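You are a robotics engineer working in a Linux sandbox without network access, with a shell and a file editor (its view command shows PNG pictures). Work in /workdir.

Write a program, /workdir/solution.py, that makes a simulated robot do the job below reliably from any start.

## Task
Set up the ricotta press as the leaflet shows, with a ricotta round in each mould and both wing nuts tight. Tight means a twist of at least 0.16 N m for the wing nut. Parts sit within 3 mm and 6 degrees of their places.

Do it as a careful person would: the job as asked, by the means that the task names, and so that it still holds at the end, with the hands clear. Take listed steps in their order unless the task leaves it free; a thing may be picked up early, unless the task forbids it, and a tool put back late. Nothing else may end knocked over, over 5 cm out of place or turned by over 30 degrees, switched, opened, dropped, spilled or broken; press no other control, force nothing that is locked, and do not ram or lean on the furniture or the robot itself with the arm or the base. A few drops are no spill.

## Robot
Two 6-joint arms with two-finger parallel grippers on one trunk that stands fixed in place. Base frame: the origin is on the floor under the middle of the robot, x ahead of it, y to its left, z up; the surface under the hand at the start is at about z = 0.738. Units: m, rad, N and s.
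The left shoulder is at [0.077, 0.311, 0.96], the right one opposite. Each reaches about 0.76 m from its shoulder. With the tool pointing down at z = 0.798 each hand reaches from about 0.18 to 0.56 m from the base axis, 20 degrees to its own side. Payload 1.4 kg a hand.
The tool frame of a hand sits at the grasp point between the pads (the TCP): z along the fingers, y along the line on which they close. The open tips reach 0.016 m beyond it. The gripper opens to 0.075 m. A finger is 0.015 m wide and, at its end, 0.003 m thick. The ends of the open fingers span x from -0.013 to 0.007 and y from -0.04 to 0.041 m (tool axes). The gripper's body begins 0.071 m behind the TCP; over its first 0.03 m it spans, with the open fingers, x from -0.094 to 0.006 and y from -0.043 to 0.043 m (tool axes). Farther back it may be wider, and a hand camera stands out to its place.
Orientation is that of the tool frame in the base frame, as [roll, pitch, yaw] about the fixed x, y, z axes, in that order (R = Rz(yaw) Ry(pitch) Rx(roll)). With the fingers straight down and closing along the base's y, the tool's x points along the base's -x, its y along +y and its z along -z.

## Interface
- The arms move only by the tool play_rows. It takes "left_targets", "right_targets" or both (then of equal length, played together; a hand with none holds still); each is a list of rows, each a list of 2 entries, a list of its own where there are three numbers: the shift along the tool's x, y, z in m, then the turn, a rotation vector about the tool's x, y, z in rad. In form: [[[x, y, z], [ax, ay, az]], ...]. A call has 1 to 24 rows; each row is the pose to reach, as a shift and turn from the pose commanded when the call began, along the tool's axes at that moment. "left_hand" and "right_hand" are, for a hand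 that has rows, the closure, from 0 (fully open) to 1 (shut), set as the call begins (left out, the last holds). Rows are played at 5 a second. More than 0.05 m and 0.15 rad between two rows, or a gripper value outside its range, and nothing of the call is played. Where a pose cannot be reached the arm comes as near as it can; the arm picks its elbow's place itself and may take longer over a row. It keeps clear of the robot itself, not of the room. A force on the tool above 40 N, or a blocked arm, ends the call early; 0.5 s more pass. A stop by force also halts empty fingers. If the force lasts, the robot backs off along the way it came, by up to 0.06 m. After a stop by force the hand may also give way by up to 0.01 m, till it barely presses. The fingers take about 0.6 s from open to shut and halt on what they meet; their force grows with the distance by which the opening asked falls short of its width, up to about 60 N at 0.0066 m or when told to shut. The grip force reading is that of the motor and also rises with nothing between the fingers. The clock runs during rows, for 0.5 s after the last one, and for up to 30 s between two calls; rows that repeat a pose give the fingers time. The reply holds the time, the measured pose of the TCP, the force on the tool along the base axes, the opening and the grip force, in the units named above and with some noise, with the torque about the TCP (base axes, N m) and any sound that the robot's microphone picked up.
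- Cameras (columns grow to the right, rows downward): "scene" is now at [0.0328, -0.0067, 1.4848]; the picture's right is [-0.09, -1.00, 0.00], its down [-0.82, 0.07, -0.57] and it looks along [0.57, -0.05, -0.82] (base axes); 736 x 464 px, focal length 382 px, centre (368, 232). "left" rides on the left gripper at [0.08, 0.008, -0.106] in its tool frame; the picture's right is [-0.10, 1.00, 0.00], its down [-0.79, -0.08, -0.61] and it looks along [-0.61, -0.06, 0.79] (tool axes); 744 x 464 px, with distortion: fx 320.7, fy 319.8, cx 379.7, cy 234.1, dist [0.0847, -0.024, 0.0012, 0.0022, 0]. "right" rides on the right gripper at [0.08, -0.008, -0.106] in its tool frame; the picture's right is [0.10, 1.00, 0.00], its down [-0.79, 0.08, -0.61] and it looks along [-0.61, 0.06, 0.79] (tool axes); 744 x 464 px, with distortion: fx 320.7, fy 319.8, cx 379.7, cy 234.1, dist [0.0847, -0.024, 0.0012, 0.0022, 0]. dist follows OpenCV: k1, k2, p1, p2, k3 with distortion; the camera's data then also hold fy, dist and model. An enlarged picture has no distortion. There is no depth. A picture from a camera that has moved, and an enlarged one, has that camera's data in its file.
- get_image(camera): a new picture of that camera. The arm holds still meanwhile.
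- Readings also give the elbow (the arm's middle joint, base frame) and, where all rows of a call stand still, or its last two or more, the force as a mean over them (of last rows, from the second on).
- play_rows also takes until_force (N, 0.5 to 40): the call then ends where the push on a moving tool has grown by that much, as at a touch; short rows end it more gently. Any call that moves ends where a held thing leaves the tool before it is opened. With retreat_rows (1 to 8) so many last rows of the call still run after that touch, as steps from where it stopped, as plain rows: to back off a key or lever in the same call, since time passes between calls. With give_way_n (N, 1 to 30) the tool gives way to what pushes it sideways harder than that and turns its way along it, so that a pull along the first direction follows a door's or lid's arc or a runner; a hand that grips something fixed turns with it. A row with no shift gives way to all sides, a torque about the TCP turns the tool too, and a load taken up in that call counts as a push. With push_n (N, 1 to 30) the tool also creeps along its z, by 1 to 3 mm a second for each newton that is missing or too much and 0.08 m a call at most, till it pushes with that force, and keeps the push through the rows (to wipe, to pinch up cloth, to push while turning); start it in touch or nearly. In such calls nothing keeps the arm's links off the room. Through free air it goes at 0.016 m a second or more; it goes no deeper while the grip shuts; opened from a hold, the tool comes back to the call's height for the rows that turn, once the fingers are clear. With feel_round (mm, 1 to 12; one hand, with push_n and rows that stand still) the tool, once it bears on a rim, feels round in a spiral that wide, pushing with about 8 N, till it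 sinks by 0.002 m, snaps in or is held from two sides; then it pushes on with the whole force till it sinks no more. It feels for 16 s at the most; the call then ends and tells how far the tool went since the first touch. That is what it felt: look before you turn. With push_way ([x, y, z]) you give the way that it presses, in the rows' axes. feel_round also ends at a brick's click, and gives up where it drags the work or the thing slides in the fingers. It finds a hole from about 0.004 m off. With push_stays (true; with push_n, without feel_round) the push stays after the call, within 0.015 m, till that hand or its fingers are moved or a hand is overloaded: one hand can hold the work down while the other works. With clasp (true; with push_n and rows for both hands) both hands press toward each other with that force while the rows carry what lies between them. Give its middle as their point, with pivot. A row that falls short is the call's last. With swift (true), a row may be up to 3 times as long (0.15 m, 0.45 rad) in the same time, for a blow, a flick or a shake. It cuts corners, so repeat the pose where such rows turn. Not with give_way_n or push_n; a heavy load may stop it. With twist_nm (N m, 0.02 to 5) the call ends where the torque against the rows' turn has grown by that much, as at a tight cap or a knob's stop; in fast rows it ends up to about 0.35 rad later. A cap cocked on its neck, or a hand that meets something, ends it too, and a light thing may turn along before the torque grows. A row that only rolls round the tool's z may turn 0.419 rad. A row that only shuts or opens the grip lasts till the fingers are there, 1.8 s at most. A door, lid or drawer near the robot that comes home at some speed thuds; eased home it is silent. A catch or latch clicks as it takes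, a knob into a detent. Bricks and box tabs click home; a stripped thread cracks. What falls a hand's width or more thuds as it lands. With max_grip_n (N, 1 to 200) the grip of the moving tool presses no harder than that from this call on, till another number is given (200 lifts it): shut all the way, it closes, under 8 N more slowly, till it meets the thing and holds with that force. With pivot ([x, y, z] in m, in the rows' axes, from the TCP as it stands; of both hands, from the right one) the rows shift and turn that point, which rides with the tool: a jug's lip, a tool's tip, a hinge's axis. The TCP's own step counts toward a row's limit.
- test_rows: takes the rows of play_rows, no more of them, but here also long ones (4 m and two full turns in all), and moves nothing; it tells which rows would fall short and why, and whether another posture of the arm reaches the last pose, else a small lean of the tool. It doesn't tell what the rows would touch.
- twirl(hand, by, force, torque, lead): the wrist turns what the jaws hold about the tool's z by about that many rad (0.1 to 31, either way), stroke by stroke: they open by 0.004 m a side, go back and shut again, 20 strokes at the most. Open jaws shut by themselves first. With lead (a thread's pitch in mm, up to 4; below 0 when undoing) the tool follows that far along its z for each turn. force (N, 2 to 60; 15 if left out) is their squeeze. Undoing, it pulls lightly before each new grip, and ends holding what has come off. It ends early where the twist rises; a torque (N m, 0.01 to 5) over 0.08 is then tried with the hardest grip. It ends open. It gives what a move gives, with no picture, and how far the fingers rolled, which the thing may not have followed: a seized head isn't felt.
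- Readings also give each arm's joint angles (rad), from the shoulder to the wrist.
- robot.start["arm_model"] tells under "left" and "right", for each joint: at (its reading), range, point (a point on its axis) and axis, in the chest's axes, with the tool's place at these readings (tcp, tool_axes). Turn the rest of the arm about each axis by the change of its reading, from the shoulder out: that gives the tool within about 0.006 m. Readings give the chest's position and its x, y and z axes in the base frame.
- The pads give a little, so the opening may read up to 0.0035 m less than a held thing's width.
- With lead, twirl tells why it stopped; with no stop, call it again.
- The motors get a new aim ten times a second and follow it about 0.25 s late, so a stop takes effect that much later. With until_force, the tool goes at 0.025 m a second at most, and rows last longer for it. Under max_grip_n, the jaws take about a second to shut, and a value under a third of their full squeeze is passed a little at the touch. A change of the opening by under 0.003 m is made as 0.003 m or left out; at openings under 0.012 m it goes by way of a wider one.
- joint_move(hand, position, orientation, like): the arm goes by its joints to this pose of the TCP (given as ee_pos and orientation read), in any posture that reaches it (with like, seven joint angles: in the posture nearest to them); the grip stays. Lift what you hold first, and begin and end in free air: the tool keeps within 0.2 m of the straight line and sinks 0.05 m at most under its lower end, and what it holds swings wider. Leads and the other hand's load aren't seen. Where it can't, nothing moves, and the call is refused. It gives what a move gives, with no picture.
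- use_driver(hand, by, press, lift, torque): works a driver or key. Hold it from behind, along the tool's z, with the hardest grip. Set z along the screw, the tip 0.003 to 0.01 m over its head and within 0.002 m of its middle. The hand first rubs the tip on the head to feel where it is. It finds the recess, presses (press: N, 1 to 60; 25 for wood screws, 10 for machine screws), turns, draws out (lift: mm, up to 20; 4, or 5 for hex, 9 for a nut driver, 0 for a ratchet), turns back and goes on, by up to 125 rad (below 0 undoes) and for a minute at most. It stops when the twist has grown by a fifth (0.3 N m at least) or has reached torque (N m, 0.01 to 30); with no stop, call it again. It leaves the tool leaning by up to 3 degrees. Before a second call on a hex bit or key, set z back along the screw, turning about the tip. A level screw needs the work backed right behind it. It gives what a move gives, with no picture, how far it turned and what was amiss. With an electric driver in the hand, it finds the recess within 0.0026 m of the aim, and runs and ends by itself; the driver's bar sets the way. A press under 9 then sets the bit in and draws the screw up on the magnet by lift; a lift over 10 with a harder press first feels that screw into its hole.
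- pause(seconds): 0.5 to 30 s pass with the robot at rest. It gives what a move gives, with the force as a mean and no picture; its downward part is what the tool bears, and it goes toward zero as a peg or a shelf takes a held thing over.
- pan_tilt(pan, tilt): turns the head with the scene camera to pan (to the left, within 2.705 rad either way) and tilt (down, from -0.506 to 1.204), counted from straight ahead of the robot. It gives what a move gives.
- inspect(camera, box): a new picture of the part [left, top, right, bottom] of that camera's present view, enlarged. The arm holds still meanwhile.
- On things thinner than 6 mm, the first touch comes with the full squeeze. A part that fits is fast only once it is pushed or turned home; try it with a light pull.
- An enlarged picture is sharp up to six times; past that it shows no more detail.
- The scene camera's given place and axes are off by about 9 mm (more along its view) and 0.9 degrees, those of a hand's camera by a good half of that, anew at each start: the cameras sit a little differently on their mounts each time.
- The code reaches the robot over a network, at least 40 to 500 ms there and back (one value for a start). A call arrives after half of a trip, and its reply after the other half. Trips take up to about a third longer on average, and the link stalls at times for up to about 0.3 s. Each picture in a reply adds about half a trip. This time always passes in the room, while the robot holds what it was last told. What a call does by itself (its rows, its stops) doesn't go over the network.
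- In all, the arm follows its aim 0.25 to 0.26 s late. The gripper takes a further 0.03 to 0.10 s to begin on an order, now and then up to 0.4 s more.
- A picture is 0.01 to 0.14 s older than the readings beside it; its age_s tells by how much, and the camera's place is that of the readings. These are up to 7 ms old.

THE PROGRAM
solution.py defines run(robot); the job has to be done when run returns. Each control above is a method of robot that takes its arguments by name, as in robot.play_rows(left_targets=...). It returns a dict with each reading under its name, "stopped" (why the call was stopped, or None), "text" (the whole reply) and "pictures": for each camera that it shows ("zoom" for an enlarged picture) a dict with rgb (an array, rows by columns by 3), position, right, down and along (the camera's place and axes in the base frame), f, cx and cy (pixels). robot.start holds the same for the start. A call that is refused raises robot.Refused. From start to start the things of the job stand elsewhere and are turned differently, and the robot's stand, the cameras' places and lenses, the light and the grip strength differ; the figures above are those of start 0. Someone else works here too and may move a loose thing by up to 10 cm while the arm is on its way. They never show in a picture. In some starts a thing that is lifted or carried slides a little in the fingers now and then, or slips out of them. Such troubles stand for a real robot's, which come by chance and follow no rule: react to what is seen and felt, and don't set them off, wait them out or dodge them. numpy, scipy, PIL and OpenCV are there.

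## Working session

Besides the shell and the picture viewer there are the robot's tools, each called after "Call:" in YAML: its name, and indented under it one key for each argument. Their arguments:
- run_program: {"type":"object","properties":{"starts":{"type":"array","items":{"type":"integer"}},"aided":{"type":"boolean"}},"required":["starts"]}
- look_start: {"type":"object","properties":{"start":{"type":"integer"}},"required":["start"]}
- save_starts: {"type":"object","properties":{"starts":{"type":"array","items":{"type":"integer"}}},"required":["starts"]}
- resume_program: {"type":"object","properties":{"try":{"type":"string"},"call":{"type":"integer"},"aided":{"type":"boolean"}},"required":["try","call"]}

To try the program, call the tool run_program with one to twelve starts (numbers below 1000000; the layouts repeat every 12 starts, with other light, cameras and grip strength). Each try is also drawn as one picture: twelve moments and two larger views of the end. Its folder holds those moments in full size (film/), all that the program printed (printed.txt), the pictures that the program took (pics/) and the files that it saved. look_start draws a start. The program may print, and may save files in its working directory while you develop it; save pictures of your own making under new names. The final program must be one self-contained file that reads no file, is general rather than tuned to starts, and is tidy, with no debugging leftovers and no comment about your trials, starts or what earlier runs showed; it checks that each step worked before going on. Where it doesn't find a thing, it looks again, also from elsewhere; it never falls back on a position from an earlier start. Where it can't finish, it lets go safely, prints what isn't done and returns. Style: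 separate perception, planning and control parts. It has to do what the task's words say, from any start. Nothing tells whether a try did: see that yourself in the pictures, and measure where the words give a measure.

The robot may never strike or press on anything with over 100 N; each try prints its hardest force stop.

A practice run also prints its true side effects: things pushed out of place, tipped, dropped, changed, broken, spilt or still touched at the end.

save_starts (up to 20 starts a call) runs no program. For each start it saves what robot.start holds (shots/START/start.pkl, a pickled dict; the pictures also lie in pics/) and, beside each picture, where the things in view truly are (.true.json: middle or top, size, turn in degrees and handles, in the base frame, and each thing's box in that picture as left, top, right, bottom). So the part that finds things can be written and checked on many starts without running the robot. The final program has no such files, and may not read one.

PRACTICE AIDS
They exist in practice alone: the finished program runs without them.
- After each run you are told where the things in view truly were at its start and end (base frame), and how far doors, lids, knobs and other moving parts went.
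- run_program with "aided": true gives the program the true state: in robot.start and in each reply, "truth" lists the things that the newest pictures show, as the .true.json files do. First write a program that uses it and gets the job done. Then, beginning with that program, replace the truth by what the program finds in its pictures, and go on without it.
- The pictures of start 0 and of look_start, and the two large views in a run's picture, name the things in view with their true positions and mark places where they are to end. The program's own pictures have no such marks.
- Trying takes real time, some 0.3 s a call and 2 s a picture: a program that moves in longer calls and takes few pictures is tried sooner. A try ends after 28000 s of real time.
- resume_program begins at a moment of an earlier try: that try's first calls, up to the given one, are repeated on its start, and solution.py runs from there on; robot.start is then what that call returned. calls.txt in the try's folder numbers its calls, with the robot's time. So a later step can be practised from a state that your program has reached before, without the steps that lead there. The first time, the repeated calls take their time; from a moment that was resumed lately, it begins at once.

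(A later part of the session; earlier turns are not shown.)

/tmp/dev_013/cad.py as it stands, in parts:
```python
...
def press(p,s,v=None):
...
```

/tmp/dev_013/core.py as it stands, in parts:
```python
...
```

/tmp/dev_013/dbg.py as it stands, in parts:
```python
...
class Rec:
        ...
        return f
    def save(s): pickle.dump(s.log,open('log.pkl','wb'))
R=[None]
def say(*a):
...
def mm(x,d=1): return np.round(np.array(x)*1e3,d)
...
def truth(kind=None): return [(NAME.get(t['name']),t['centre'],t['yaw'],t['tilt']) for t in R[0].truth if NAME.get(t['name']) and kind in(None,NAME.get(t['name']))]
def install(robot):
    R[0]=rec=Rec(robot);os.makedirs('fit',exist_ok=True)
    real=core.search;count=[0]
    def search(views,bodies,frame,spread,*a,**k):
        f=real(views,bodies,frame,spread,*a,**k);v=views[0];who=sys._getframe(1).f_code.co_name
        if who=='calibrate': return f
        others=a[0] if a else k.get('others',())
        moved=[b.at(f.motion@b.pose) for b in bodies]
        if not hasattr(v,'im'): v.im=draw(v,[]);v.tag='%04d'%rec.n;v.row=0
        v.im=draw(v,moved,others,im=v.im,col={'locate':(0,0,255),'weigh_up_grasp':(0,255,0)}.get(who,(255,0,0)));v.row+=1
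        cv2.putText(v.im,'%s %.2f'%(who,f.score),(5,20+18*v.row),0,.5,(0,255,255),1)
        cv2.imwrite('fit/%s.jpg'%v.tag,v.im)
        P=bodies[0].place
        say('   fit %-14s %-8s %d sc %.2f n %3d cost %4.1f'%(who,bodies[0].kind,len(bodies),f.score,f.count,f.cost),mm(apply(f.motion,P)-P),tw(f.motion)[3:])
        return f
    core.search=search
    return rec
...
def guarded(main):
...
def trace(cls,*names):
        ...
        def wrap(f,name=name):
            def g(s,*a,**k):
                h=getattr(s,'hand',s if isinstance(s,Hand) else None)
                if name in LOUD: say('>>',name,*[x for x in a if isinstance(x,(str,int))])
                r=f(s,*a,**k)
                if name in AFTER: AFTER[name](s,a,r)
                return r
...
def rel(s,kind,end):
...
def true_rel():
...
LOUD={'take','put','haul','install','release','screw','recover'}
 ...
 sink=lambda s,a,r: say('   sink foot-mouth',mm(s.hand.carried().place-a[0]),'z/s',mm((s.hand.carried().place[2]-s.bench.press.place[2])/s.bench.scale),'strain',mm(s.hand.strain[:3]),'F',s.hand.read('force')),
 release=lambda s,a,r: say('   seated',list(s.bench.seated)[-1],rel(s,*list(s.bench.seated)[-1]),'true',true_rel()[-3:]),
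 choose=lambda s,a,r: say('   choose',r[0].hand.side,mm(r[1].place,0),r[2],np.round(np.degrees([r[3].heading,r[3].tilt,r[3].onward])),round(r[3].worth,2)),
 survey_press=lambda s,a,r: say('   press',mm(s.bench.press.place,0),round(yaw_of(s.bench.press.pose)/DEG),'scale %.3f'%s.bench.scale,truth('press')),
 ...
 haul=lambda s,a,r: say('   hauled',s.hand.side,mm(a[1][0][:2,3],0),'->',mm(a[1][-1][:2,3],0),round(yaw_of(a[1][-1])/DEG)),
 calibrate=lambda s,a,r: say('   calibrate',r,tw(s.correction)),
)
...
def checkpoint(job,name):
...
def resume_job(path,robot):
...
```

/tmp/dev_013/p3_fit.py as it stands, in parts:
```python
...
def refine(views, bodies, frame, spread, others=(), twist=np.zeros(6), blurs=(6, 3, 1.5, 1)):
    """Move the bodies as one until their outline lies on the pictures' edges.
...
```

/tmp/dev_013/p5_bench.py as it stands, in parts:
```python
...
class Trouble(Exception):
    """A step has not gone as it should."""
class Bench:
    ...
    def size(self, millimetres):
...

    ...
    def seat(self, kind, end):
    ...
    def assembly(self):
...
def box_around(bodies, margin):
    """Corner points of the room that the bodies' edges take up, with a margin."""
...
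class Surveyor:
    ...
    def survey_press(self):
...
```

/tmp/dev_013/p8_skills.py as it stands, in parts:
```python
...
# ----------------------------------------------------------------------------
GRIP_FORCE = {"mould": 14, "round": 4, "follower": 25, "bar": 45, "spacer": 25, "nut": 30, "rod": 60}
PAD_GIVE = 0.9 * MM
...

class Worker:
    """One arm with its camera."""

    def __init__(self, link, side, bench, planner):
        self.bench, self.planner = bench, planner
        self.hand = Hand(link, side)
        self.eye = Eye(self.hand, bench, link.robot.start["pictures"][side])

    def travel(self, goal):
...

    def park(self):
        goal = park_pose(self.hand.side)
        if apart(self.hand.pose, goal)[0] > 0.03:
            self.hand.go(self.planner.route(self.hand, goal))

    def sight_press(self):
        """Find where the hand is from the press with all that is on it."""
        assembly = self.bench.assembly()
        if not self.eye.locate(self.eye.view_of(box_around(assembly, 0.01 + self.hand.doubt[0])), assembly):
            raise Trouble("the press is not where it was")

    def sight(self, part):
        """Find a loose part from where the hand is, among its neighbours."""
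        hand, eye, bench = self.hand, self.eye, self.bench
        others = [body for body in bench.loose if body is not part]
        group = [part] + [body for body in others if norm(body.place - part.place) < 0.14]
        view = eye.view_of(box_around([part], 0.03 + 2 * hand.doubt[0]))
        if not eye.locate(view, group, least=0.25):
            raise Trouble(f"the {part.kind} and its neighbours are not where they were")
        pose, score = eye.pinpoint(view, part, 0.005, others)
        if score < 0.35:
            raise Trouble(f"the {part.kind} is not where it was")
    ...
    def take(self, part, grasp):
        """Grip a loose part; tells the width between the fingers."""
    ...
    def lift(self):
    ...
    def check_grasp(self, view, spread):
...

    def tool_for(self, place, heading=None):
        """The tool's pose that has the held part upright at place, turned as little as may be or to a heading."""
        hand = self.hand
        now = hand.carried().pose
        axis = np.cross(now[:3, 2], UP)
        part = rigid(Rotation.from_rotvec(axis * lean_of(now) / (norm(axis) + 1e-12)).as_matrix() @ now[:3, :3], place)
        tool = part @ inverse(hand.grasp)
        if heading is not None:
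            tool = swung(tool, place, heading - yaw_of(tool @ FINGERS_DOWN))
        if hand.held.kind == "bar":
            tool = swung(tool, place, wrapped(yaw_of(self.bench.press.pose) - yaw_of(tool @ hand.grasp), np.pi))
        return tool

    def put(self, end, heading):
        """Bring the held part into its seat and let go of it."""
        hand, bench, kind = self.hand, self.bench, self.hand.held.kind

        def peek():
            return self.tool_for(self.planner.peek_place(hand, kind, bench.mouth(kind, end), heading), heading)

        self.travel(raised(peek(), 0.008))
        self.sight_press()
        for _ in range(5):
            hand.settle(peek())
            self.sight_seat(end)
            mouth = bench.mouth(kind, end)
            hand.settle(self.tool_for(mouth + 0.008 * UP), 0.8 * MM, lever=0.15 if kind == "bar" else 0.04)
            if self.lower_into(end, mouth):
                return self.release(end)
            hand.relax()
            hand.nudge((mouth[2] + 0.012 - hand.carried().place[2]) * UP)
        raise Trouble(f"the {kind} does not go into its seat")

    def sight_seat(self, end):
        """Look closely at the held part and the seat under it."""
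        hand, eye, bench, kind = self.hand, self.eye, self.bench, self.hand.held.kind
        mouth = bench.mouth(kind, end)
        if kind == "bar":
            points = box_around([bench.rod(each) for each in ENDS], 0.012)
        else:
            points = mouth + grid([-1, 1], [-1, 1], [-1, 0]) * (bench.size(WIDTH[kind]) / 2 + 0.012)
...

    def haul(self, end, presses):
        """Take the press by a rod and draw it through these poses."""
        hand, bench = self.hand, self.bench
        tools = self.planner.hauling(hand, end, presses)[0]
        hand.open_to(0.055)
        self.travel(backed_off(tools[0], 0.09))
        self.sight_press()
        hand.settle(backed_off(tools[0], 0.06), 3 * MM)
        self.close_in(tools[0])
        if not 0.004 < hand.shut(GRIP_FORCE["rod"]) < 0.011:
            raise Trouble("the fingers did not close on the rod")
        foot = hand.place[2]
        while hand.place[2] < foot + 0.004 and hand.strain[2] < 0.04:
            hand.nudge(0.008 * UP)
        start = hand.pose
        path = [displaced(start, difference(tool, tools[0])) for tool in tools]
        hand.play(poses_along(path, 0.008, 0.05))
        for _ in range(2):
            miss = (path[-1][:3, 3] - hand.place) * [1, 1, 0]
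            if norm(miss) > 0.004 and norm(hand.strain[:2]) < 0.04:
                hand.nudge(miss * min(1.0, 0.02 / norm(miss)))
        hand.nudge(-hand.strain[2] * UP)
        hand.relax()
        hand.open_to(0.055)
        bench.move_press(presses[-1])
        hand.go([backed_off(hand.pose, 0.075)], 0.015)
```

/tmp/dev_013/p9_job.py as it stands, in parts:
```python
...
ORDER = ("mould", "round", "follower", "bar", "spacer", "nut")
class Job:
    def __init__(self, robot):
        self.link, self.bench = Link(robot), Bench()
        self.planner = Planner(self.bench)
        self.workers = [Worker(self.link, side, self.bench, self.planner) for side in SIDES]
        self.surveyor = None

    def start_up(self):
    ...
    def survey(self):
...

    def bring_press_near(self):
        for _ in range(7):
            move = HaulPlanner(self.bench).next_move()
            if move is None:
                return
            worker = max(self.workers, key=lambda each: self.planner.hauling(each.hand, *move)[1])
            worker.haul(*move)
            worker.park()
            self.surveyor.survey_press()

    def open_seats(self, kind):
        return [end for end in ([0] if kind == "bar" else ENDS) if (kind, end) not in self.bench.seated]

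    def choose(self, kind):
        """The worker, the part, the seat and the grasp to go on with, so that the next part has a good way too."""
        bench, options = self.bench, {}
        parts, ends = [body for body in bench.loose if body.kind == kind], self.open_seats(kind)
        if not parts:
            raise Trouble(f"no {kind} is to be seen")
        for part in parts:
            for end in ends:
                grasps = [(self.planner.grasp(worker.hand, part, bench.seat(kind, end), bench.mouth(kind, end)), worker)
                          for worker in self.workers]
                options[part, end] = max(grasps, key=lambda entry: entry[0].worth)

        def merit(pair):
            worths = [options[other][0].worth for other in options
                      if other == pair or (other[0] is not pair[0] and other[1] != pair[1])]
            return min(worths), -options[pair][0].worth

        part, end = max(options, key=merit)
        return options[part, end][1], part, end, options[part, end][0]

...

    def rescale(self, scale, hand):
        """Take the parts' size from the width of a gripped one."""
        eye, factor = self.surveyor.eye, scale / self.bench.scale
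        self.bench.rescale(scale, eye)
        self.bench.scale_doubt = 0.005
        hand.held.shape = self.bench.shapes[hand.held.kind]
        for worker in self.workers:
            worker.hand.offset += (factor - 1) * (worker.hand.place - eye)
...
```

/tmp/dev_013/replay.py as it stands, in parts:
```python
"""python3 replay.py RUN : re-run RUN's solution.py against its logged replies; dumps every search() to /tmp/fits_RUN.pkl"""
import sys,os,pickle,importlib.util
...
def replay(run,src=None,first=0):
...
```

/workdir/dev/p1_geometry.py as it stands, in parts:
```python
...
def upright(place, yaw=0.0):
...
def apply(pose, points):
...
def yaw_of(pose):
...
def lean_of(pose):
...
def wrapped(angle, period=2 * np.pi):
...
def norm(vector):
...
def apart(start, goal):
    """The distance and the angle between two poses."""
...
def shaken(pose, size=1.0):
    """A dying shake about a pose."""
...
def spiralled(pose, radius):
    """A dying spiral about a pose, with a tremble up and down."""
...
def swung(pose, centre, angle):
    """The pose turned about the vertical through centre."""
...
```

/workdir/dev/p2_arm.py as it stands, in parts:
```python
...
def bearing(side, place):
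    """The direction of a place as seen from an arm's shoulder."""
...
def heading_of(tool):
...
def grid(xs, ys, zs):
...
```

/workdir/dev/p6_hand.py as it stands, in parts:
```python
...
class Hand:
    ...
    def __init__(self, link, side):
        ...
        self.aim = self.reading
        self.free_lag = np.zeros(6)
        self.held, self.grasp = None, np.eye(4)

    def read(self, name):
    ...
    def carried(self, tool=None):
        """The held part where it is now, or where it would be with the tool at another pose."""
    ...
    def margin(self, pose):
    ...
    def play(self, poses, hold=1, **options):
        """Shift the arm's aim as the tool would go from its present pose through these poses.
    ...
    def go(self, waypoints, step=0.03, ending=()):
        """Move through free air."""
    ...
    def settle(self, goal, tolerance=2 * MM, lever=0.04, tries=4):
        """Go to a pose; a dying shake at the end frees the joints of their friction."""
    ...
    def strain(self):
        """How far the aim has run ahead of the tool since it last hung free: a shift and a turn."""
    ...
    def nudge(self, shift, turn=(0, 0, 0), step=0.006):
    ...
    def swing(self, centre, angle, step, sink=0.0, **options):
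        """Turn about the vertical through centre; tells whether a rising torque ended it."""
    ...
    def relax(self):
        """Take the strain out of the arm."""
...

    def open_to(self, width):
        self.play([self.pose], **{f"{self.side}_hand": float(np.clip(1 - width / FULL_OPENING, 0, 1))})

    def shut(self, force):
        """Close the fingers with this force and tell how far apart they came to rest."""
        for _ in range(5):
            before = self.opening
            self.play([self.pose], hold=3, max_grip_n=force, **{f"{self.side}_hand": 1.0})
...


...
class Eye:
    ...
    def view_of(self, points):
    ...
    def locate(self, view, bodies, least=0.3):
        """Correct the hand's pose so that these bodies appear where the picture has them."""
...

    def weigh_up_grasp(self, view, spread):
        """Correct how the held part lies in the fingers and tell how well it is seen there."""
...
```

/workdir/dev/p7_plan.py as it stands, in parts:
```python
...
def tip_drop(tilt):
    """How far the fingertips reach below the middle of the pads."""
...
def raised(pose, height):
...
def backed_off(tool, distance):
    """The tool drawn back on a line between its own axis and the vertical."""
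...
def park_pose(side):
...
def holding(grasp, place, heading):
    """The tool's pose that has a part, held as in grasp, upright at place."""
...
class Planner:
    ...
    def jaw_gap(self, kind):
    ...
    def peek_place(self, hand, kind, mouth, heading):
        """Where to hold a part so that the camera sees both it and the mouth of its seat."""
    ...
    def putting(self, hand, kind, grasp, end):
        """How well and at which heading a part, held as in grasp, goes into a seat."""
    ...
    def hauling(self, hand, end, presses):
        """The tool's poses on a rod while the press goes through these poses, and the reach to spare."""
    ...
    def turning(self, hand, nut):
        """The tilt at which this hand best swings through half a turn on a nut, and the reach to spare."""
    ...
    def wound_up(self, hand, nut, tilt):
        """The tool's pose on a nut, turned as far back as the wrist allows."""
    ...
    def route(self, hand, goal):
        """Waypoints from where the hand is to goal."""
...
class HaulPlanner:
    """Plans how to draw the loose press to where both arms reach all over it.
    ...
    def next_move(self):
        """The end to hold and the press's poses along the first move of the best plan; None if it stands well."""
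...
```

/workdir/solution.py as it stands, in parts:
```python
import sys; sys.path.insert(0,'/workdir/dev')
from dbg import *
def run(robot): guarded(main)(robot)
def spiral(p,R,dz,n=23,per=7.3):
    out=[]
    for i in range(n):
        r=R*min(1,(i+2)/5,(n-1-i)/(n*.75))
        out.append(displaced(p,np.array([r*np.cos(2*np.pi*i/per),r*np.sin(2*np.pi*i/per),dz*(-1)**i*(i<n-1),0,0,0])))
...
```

```bash
cd /workdir; python3 - <<'EOF'
def sub(path,a,b,new):
    s=open(path).read();i=s.index(a);j=s.index(b,i) if b else len(s)
    open(path,'w').write(s[:i]+new+s[j:])
def rep(path,a,new):
    s=open(path).read();assert s.count(a)==1,(path,a,s.count(a));open(path,'w').write(s.replace(a,new))
k='dev/p8_skills.py'
sub(k,"GRIP_FORCE","class Worker",'''GRIP_FORCE = {"mould": 14, "round": 4, "follower": 25, "bar": 45, "spacer": 25, "nut": 40, "rod": 60}
PAD_GIVE = 0.9 * MM
NUT_START = 8.0
SNUG_TWIST, FIRM_TWIST, FULL_TWIST = 0.12, 0.2, 0.28


''')
sub(k,"    def park(self):","    def sight_press",'''    def park(self):
        goal = park_pose(self.hand.side)
        if apart(self.hand.pose, goal)[0] > 0.03:
            self.hand.go(self.planner.route(self.hand, goal), 0.025 if self.hand.held else 0.032)

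    def break_off(self):
        """Get clear after trouble, keeping hold of a part that is still in the fingers."""
        hand = self.hand
        hand.relax()
        if hand.held and hand.opening < self.bench.size(WIDTH[hand.held.kind]) - 0.005:
            hand.held = None
        if hand.gripping and not hand.held:
            hand.open_to(hand.opening + 0.025)
        hand.doubt = np.maximum(hand.doubt, [0.006, 1.5 * DEG])
        for _ in range(3):
            try:
                return self.park()
            except Trouble:
                hand.nudge(0.03 * UP)

''')
sub(k,"    def tool_for(","    def haul(",'''    def tool_for(self, place, heading=None):
        """The tool's pose that has the held part upright at place."""
        hand = self.hand
        tool = holding(hand.grasp, place, heading_of(hand.pose) if heading is None else heading)
        if hand.held.kind == "bar":
            tool = swung(tool, place, wrapped(yaw_of(self.bench.press.pose) - yaw_of(tool @ hand.grasp), np.pi))
        return tool

    def put(self, end):
        """Bring the held part into its seat and let go of it."""
        hand, bench, kind = self.hand, self.bench, self.hand.held.kind

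        def peek():
            return self.tool_for(self.planner.peek_place(hand, kind, bench.mouth(kind, end), heading), heading)

        heading = self.planner.putting(hand, kind, hand.grasp, end)[1]
        self.travel(raised(peek(), 0.008))
        self.sight_press()
        for _ in range(4):
            hand.settle(peek())
            self.sight_seat(end)
            mouth = bench.mouth(kind, end)
            above = self.tool_for(mouth + 0.008 * UP)
            if hand.margin(above) < 0:
                raise Trouble(f"the {kind} lies too askew in the fingers")
            hand.settle(above, 0.8 * MM, lever=0.15 if kind == "bar" else 0.04)
            if self.lower_into(end, mouth):
                return self.release(end)
            hand.relax()
            hand.nudge((mouth[2] + 0.014 - hand.carried().place[2]) * UP)
        raise Trouble(f"the {kind} does not go into its seat")

    def sight_seat(self, end):
        """Look closely at the held part and the seat under it."""
        hand, eye, bench, kind = self.hand, self.eye, self.bench, self.hand.held.kind
        mouth = bench.mouth(kind, end)
        if kind == "bar":
            points = box_around([bench.rod(each) for each in ENDS], 0.012)
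        else:
            points = mouth + grid([-1, 1], [-1, 1], [-1, 0]) * (bench.size(WIDTH[kind]) / 2 + 0.012)
        view = eye.view_of(np.vstack([points, box_around([hand.carried()], 0.004)]))
        self.check_grasp(view, 1.5 * MM)
        if not eye.locate(view, bench.assembly()):
            raise Trouble("the press is not where it was")

    def lower_into(self, end, mouth):
        """Lower the held part, and work it loose where it sticks; tells whether it got home."""
        hand, kind = self.hand, self.hand.held.kind
        home = self.bench.seat(kind, end)[2, 3] + (0.008 if kind == "bar" else 0.004)
        lowest = home - 0.016
        if kind == "round":
            tips = apply(hand.pose, PAD)[2] - tip_drop(lean_of(hand.pose @ FINGERS_DOWN))
            lowest = mouth[2] + 0.003 - (tips - hand.carried().place[2])
            home = lowest + 0.004
        elif kind == "nut":
            home = mouth[2] - 0.0035
        for radius in (0.005, 0.007, 0):
            self.sink(mouth, lowest)
            foot = hand.carried().place
            if foot[2] < home or not radius:
                return foot[2] < home and norm((foot - mouth)[:2]) < 0.007
            hand.play(spiralled(hand.pose, radius) if foot[2] > mouth[2] - 0.004 else shaken(hand.pose, 0.7))

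    def sink(self, mouth, lowest):
        """Steer the held part down to the mouth, then let it slide on until it bears on something."""
        hand, follows = self.hand, True
        for _ in range(25):
            foot = hand.carried().place[2]
            if foot < lowest + 0.5 * MM or hand.strain[2] < (-0.012 if follows else -0.008):
                break
            step = min(2.5 * MM if abs(foot - mouth[2]) < 0.01 else 0.005, foot - lowest + 0.5 * MM)
            if foot > mouth[2] + MM:
                hand.go([self.tool_for([*mouth[:2], foot - step])], 0.004)
            else:
                hand.nudge(-step * UP, step=0.003)
            follows = foot - hand.carried().place[2] > 0.4 * step

    def release(self, end):
        """Let go of the held part and see that it sits in its seat."""
        hand, bench, part = self.hand, self.bench, self.hand.carried()
        hand.relax()
        hand.open_to(self.planner.jaw_gap(part.kind))
        hand.held = None
        place = bench.seat(part.kind, end)[:3, 3] + bench.size(NUT_START) * (part.kind == "nut") * UP
        part.pose = upright(place, yaw_of(part.pose if part.kind == "nut" else bench.press.pose))
        bench.seated[part.kind, end] = part
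        hand.go([backed_off(hand.pose, GRIP_DEPTH[part.kind] * MM + 0.025)], 0.012)
        self.sight_press()
        if not self.eye.confirm(part):
            del bench.seated[part.kind, end]
            raise Trouble(f"the {part.kind} does not sit in its seat")

    def screw(self, end):
        """Run a nut down its rod in half turns and tighten it; tells the twist reached."""
        hand, nut = self.hand, self.bench.seated["nut", end]
        tilt, frictions, snug = self.planner.turning(hand, nut)[0], [], False

        def tool():
            return self.planner.wound_up(hand, nut, tilt)

        hand.open_to(FULL_OPENING)
        self.travel(raised(tool(), 0.03))
        self.sight_press()
        hand.settle(raised(tool(), 0.004))
        for _ in range(22):
            self.sight_nut(end)
            if apart(hand.pose, tool())[1] > 0.5:
                hand.swing(nut.place, self.swing_back(tool()), 0.14)
            if apart(hand.pose, tool())[0] > 2 * MM or apart(hand.pose, tool())[1] > 3 * DEG:
                hand.settle(tool())
            if abs(hand.shut(GRIP_FORCE["nut"]) + PAD_GIVE - self.bench.size(WIDTH["nut"])) > 3 * MM:
                raise Trouble("the fingers did not close on the nut")
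            start = heading_of(hand.pose)
            stroke = self.swing_back(upright(nut.place, bearing(hand.side, nut.place) + STROKE[1]) @ FINGERS_DOWN)
            twist = self.tighten(nut, stroke, np.median(frictions or [0.08])) if snug else 0
            if not snug:
                snug = hand.swing(nut.place, stroke, 0.13, sink=1.5 * MM, twist_nm=SNUG_TWIST)
                frictions += [] if snug else [hand.read("moment")[2]]
            elif twist < SNUG_TWIST:
                snug = False
            turn = wrapped(heading_of(hand.pose) - start + np.pi / 2) - np.pi / 2
            nut.pose = raised(swung(nut.pose, nut.place, turn + 15 * DEG * snug), 0.2 * MM * turn)
            hand.relax()
            hand.open_to(FULL_OPENING)
            if twist >= FIRM_TWIST:
                hand.go([raised(hand.pose, 0.03)], 0.012)
                return twist
            hand.swing(nut.place, self.swing_back(tool()), 0.28, swift=True)
        raise Trouble("the nut does not come tight")

    def swing_back(self, tool):
        """The turn about the vertical from the hand's heading to the tool's, by the way that the wrist allows."""
        ahead = bearing(self.hand.side, self.hand.place)
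        return wrapped(heading_of(tool) - ahead) - wrapped(heading_of(self.hand.pose) - ahead)

    def sight_nut(self, end):
        """See where the nut is on its rod and how its wings stand."""
        bench, nut = self.bench, self.bench.seated["nut", end]
        view = self.eye.view_of(box_around([nut], 0.02))
        if not self.eye.locate(view, [nut, bench.seated["spacer", end], bench.seated["bar", 0]]):
            raise Trouble("the press is not where it was")
        fit = search([view], [nut], nut.pose, [0.3 * MM, 0.3 * MM, MM, 0.002, 0.002, 0.3],
                     [body for body in bench.assembly() if body is not nut], np.arange(-30, 31, 10) * DEG)
        if fit.score < 0.3:
            raise Trouble("the nut is not to be seen on its rod")
        pose = fit.motion @ nut.pose
        nut.pose = upright([*nut.place[:2], pose[2, 3]], yaw_of(pose))

    def tighten(self, nut, stroke, friction):
        """Turn on in small steps until the twist is full or has been firm for a while; tells the twist."""
        twists = [0.0]
        for _ in range(int(abs(stroke) / (4 * DEG))):
            self.hand.swing(nut.place, -4 * DEG, 0.1, hold=3)
            twists.append(self.hand.read("moment")[2] - friction)
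            if twists[-1] >= FULL_TWIST or sum(twist >= FIRM_TWIST for twist in twists) >= 5:
                return max(twists)
        return min(twists[-2:])

''')
h='dev/p6_hand.py'
rep(h,"        self.held, self.grasp = None, np.eye(4)\n","        self.gripping, self.held, self.grasp = False, None, np.eye(4)\n")
rep(h,'''    def open_to(self, width):
''','''    def open_to(self, width):
        self.gripping = False
''')
rep(h,'''came to rest."""
''','''came to rest."""
        self.gripping = True
''')
rep(h,"    def weigh_up_grasp(",'''    def confirm(self, part):
        """Whether a part is seen where it should sit.  It is then taken to be there, give or take its play."""
        view = self.view_of(box_around([part], 0.01))
        others = [body for body in self.bench.assembly() if body is not part]
        turn = {"nut": 0.1, "bar": 0.006}.get(part.kind, 1e-4)
        free = search([view], [part], part.pose, [0.003, 0.003, 0.004, 0.06, 0.06, 3 * turn], others)
        fit = refine([view], [part], part.pose, [0.5 * MM, 0.5 * MM, 0.1 * MM, 0.001, 0.001, turn], others)
        distance, angle = apart(part.pose, free.motion @ part.pose)
        if fit.count > 20 and (free.score < 0.25 or (
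                free.score > fit.score + 0.06 and (distance > 0.005 or lean_of(free.motion) > 6 * DEG))):
            return False
        pose = fit.motion @ part.pose
        part.pose = upright([*pose[:2, 3], part.place[2]], yaw_of(pose))
        return True

    def weigh_up_grasp(''')
rep(h,"        distance, angle = apart(part.pose, free.motion @ part.pose)\n","        distance = apart(part.pose, free.motion @ part.pose)[0]\n")
j='dev/p9_job.py'
rep(j,"        self.surveyor = None\n","        self.surveyor, self.twists = None, {}\n")
rep(j,"self.planner.grasp(worker.hand, part, bench.seat(kind, end), bench.mouth(kind, end)), worker)\n                          for worker in self.workers]","self.planner.grasp(worker.hand, part, end), worker) for worker in self.workers]")
sub(j,"    def install(","    def rescale(",'''    def clear_for(self, worker):
        for other in self.workers:
            if other is not worker:
                other.park()

    def install(self, kind):
        for worker in self.workers:
            if worker.hand.held:
                return worker.put(max(self.open_seats(kind), key=lambda end: self.planner.putting(
                    worker.hand, kind, worker.hand.grasp, end)[0]))
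        worker, part, end, grasp = self.choose(kind)
        self.clear_for(worker)
        width = worker.take(part, grasp)
        if kind == "mould" and self.bench.scale_doubt > 0.01:
            self.rescale(width / (WIDTH[kind] * MM), worker.hand)
        worker.lift()
        worker.put(end)

    def tighten(self, end):
        nut = self.bench.seated["nut", end]
        worker = max(self.workers, key=lambda each: self.planner.turning(each.hand, nut)[1])
        self.clear_for(worker)
        self.twists[end] = worker.screw(end)

    def work(self):
        if self.bring_press_near():
            self.survey()
        for kind in ORDER:
            while self.open_seats(kind):
                self.install(kind)
        for end in ENDS:
            if end not in self.twists:
                self.tighten(end)
        self.clear_for(None)

    def recover(self):
        for worker in self.workers:
            worker.break_off()
        self.survey()

    def run(self):
        self.start_up()
        for _ in range(4):
            try:
                return self.work()
            except Trouble as trouble:
                print(f"Trouble: {trouble}.")
                self.recover()

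''')
sub(j,"    def bring_press_near(","    def open_seats(",'''    def bring_press_near(self):
        """Draw the press to where both arms reach it; tells whether it had to be moved."""
        for moves in range(7):
            move = None if self.bench.seated else HaulPlanner(self.bench).next_move()
            if move is None:
                break
            worker = max(self.workers, key=lambda each: self.planner.hauling(each.hand, *move)[1])
            worker.haul(*move)
            worker.park()
            self.surveyor.survey_press()
        return moves > 0

''')
d='dev/dbg.py'
rep(d,"np.round(np.degrees([r[3].heading,r[3].tilt,r[3].onward]))","np.round(np.degrees([r[3].heading,r[3].tilt]))")
rep(d," calibrate=lambda",""" swing=lambda s,a,r: say('     swing %.0f'%(a[1]/DEG),r,'strain',mm(s.strain[:3]),round(s.strain[5]/DEG,1),'Mz',s.read('moment')[2],'op',mm(s.opening)),
 sight_nut=lambda s,a,r: say('   nut z/s',mm((s.bench.seated['nut',a[0]].place[2]-s.bench.press.place[2])/s.bench.scale),round(yaw_of(s.bench.seated['nut',a[0]].pose)/DEG),[(t[1][2],t[2]) for t in truth('nut')],truth('press')),
 screw=lambda s,a,r: say('   screwed',a[0],round(r,2)),
 install=lambda s,a,r: checkpoint(s,a[0]),
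 recover=lambda s,a,r: (say('   truth',truth()),checkpoint(s,'recovered')),
 bring_press_near=lambda s,a,r: checkpoint(s,'near'),
 calibrate=lambda""")
rep(d,"say('   seated',list(s.bench.seated)[-1],rel(s,*list(s.bench.seated)[-1]),'true',true_rel()[-3:])","say('   seated',list(s.bench.seated)[-1],rel(s,*list(s.bench.seated)[-1])[0],'true',[t[1:] for t in true_rel() if t[0]==list(s.bench.seated)[-1][0]])")
rep(d,"                if name in LOUD:","                if name=='recover': say('TROUBLE',traceback.format_exc(limit=-3))\n                if name in LOUD:")
rep(d,"        P=bodies[0].place\n","        P=bodies[0].place\n        FITS.append(dict(n=rec.n,who=who,pose=v.pose,screens=v.screens,bodies=[b.at(b.pose) for b in bodies],frame=frame,spread=spread,others=[b.at(b.pose) for b in others],fit=f))\n")
rep(d,"R=[None]","R=[None];FITS=[]")
rep(d,"pickle.dump(s.log,open('log.pkl','wb'))","pickle.dump(s.log,open('log.pkl','wb'));pickle.dump(FITS,open('fits.pkl','wb'))")
open('solution.py','w').write('''import sys; sys.path.insert(0,'/workdir/dev')
from dbg import *
def run(robot): guarded(main)(robot)
def main(robot):
    job=Job(robot);job.run()
    job.surveyor.view_of(box_around(job.bench.assembly(),.02));say('END',job.twists,true_rel());print('END',job.twists)
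''')
EOF
cat > /tmp/r5.py <<'EOF'
from dbg import *
def run(robot): guarded(main)(robot)
def main(robot):
    job=resume_job('013_start5/ck_430_spacer.pkl',robot);job.twists={}
    job.install('nut');job.install('nut');job.tighten(-1)
EOF
cd /tmp; python3 /workdir/dev/replay.py 013_start5 /tmp/r5.py 430;  cut -c1-130 /tmp/replay_013_start5/dbg.txt | head -50
```

```text
end at 94
013_start5 27
   0 >> install nut
   0    choose right [ 375. -295.  746.] 1 [89. 25.] 0.49
   0 >> take
   3    settle [ 1.  -0.3  0.7] [ 0.  -0.4  0.2]
   4    fit locate         nut      2 sc 0.56 n 186 cost  1.7 [-1.9  3.8  1.7] [2.3 0.2 0.5]
   4    fit pinpoint       nut      1 sc 0.60 n  96 cost  2.2 [-0.   0.9 -0.9] [ 0.1 -0.2  0.8]
   5    settle [-0.6  1.6  0.2] [ 0.1  0.4 -0.1]
   6    fit locate         nut      2 sc 0.50 n 189 cost  1.4 [-1.1  0.4 -0.9] [ 0.6 -0.6 -1.1]
   6    fit pinpoint       nut      1 sc 0.53 n  96 cost  0.4 [-0.1  0.5 -0.4] [-0. -0.  0.]
   8    close_in [ 0.4 -0.5 -0.1] strain [-4.5  1.5 -4.3]
  10    took nut width 17.1 expected 17.2 true [np.float64(17.0)] grasp [   5.3    0.    20.2   -0.  -155.     0.3]
  12    fit weigh_up_grasp nut      1 sc 0.52 n 238 cost  1.6 [0.3 1.4 1. ] [ 0.8 -0.6  1.4]
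  12    fit weigh_up_grasp nut      1 sc 0.53 n 242 cost  0.9 [ 0.4 -0.   1.7] [-0.2 -0.6  1.4]
  12 >> put 1
  15    settle [-1.3  0.7  2.8] [ 0.2 -0.3  0. ]
  16    fit locate         press    12 sc 0.54 n 198 cost  2.8 [ 6.5 -8.5  3.9] [-1.2  1.   2.1]
  19    settle [-0.3  0.2 -2.8] [-0.2  0.3 -0.2]
  20    fit weigh_up_grasp nut      1 sc 0.53 n 151 cost  3.3 [ 0.3  1.  -0.2] [ 0.4  0.2 -1.3]
  20    fit weigh_up_grasp nut      1 sc 0.53 n 149 cost  0.9 [ 0.4  1.2 -0.4] [ 0.5  0.2 -1.4]
  20    fit locate         press    12 sc 0.50 n 224 cost  1.1 [-1.   2.7 -2.5] [0.3 0.8 0.4]
  23    settle [-0.1  0.6  0.8] [0.2 0.2 0.3]
  30    sink foot-mouth [ 0.1  0.2 -1.1] z/s 173.4 strain [-0.8 -0.3 -9. ] F [1.3 2.  4.8]
  33    sink foot-mouth [ 0.3  2.4 -6.9] z/s 167.4 strain [-1.  -2.4 -8.2] F [0.2 0.8 3.4]
  33 >> release 1
  37    fit locate         press    13 sc 0.42 n 321 cost  0.9 [-0.4 -3.9  2.3] [-0.7 -0.6 -0.7]
  38    fit confirm        nut      1 sc 0.41 n 231 cost  0.5 [0.9 1.4 1. ] [-0.8 -0.6 -2.7]
  38    seated ('nut', 1) [102.6  -1.6 168. ] true [([100.0, 8.0, 168.0], 0)]
  38 >> install nut
  38    choose right [ 439. -295.  746.] -1 [90.  0.] 0.58
  38 >> take
  42    settle [ 1.6 -0.4  1.9] [-0.3 -0.2 -0.1]
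  43    fit locate         nut      1 sc 0.57 n  85 cost  2.7 [-4.8  5.4 -6.4] [-0.6 -0.9 -1.7]
  43    fit pinpoint       nut      1 sc 0.56 n  85 cost  0.0 [ 0.   0.  -0.1] [-0. -0.  0.]
  44    settle [-1.7  0.1 -2.4] [-0.4  0.5 -0.2]
  46    fit locate         nut      1 sc 0.55 n  96 cost  0.6 [ 0.3 -1.2  2. ] [ 0.3 -0.7  0.1]
  46    fit pinpoint       nut      1 sc 0.56 n  96 cost  0.0 [ 0. -0.  0.] [ 0.  -0.   0.1]
  49    close_in [-0.3 -0.2  0.9] strain [-1.3 -2.   0.7]
  51    took nut width 17.1 expected 17.2 true [np.float64(17.0)] grasp [   0.2    0.    18.1    0.5 -179.9    0.4]
  53    fit weigh_up_grasp nut      1 sc 0.52 n 213 cost  1.9 [ 0.3 -1.6  1.6] [ 0.3 -0.5  1.4]
  53    fit weigh_up_grasp nut      1 sc 0.52 n 214 cost  1.0 [ 0.3 -1.6  1.6] [ 0.3 -0.4  1.4]
  53 >> put -1
  55    settle [ 0.2 25.7 -6.8] [-1.4  0.6 74.7]
  57    fit locate         press    13 sc 0.53 n 492 cost  0.5 [-3.1  2.7  3.4] [0.2 0.8 0.6]
  61    settle [ 1.2 22.5  0. ] [-0.3  0.  74.9]
  59    fit weigh_up_grasp nut      1 sc 0.50 n 175 cost  0.9 [ 0.3  0.1 -0.7] [-0.9 -0.6  0.3]
  59    fit weigh_up_grasp nut      1 sc 0.51 n 175 cost  0.2 [ 0.3  0.1 -0.8] [-0.9 -0.6  0.3]
  59    fit locate         press    13 sc 0.54 n 243 cost  0.7 [0.2 2.1 1.3] [ 0.8 -0.2  0.2]
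  63    settle [-0.4 -0.5 -3.1] [-0.3  0.1  0. ]
  70    sink foot-mouth [0.2 0.3 0.4] z/s 175.0 strain [ 0.6 -3.  -9.2] F [1.3 0.1 3.2]
  72    sink foot-mouth [0.1 0.3 0.2] z/s 174.8 strain [  0.8  -3.2 -11.4] F [-0.2  0.7  4.7]
```

```bash
cat > /tmp/r6.py <<'EOF'
from dbg import *
def run(robot): guarded(main)(robot)
def main(robot):
    job=resume_job('013_start5/ck_524_nut.pkl',robot);job.twists={}
    job.tighten(-1)
EOF
cd /tmp; python3 /workdir/dev/replay.py 015_start5 /tmp/r6.py;  cut -c1-170 /tmp/replay_015_start5/dbg.txt | head -30; cat > /tmp/r7.py <<'EOF'
from dbg import *
def run(robot): guarded(main)(robot)
def main(robot):
    job=Job(robot);job.run()
EOF
python3 /workdir/dev/replay.py 013_start3 /tmp/r7.py;  grep -E "TROUBLE|Error|seated|>>" /tmp/replay_013_start3/dbg.txt | cut -c1-170 | head -30
```

```text
Traceback (most recent call last):
  File "/workdir/dev/dbg.py", line 49, in run
    try: main(robot)
         ~~~~^^^^^^^
  File "s", line 5, in main
  File "/workdir/dev/p9_job.py", line 87, in tighten
    self.twists[end] = worker.screw(end)
                       ~~~~~~~~~~~~^^^^^
  File "/workdir/dev/dbg.py", line 60, in g
    r=f(s,*a,**k)
  File "/workdir/dev/p8_skills.py", line 213, in screw
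    raise Trouble("the fingers did not close on the nut")
core.Trouble: the fingers did not close on the nut

015_start5 3
   0 >> screw -1
   4    settle [ 0.   0.2 -0.5] [-0.1 -0.2 -0.3]
   5    fit locate         press    14 sc 0.49 n 620 cost  0.4 [ 3.1 -4.2 -3.1] [-0.5 -0.8 -0.2]
   6    settle [1.2 1.2 2.3] [ 0.  -0.   0.3]
   7    fit locate         nut      3 sc 0.46 n 330 cost  1.5 [ 1.6 -0.6  2.2] [ 0.6  0.9 -0.1]
   7    fit sight_nut      nut      1 sc 0.52 n 149 cost  1.3 [ 0.1 -0.3  0.4] [-0.   0.   1.6]
   7    nut z/s 169.3 -40 [(0.904, 140.0), (0.904, -118.0)] [('press', [0.38, 0.006, 0.816], 91.0, 0)]
   8      swing -178 False strain [ 3.3 -0.2  1.1] 179.4 Mz -0.02 op 74.9
  13    settle [ 0.6 -0.3 -0.3] [-0.   0.2 15.4]
  15 Traceback (most recent call last):
  File "/workdir/dev/dbg.py", line 49, in run
    try: main(robot)
         ~~~~^^^^^^^
  File "s", line 5, in main
  File "/workdir/dev/p9_job.py", line 87, in tighten
    self.twists[end] = worker.screw(end)
                       ~~~~~~~~~~~~^^^^^
  File "/workdir/dev/dbg.py", line 60, in g
    r=f(s,*a,**k)
  File "/workdir/dev/p8_skills.py", line 213, in screw
    raise Trouble("the fingers did not close on the nut")
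core.Trouble: the fingers did not close on the nut

Trouble: the round is not seen in the fingers.
end at 191
013_start3 45
  13 >> haul -1
  34 >> haul 1
  61 >> install mould
  61 >> take
  74 >> put -1
  96 >> release -1
 101    seated ('mould', -1) [-40.2  -0.   26.3] true [([-41.0, 7.0, 26.0], 0)]
 101 >> install mould
 101 >> take
 115 >> put 1
 133 >> release 1
 137    seated ('mould', 1) [40.1 -0.1 26.3] true [([-41.0, 7.0, 26.0], 0), ([40.0, 7.0, 26.0], 0)]
 137 >> install round
 137 >> take
 151 >> put -1
 177 TROUBLE Traceback (most recent call last):
 177 >> recover
```

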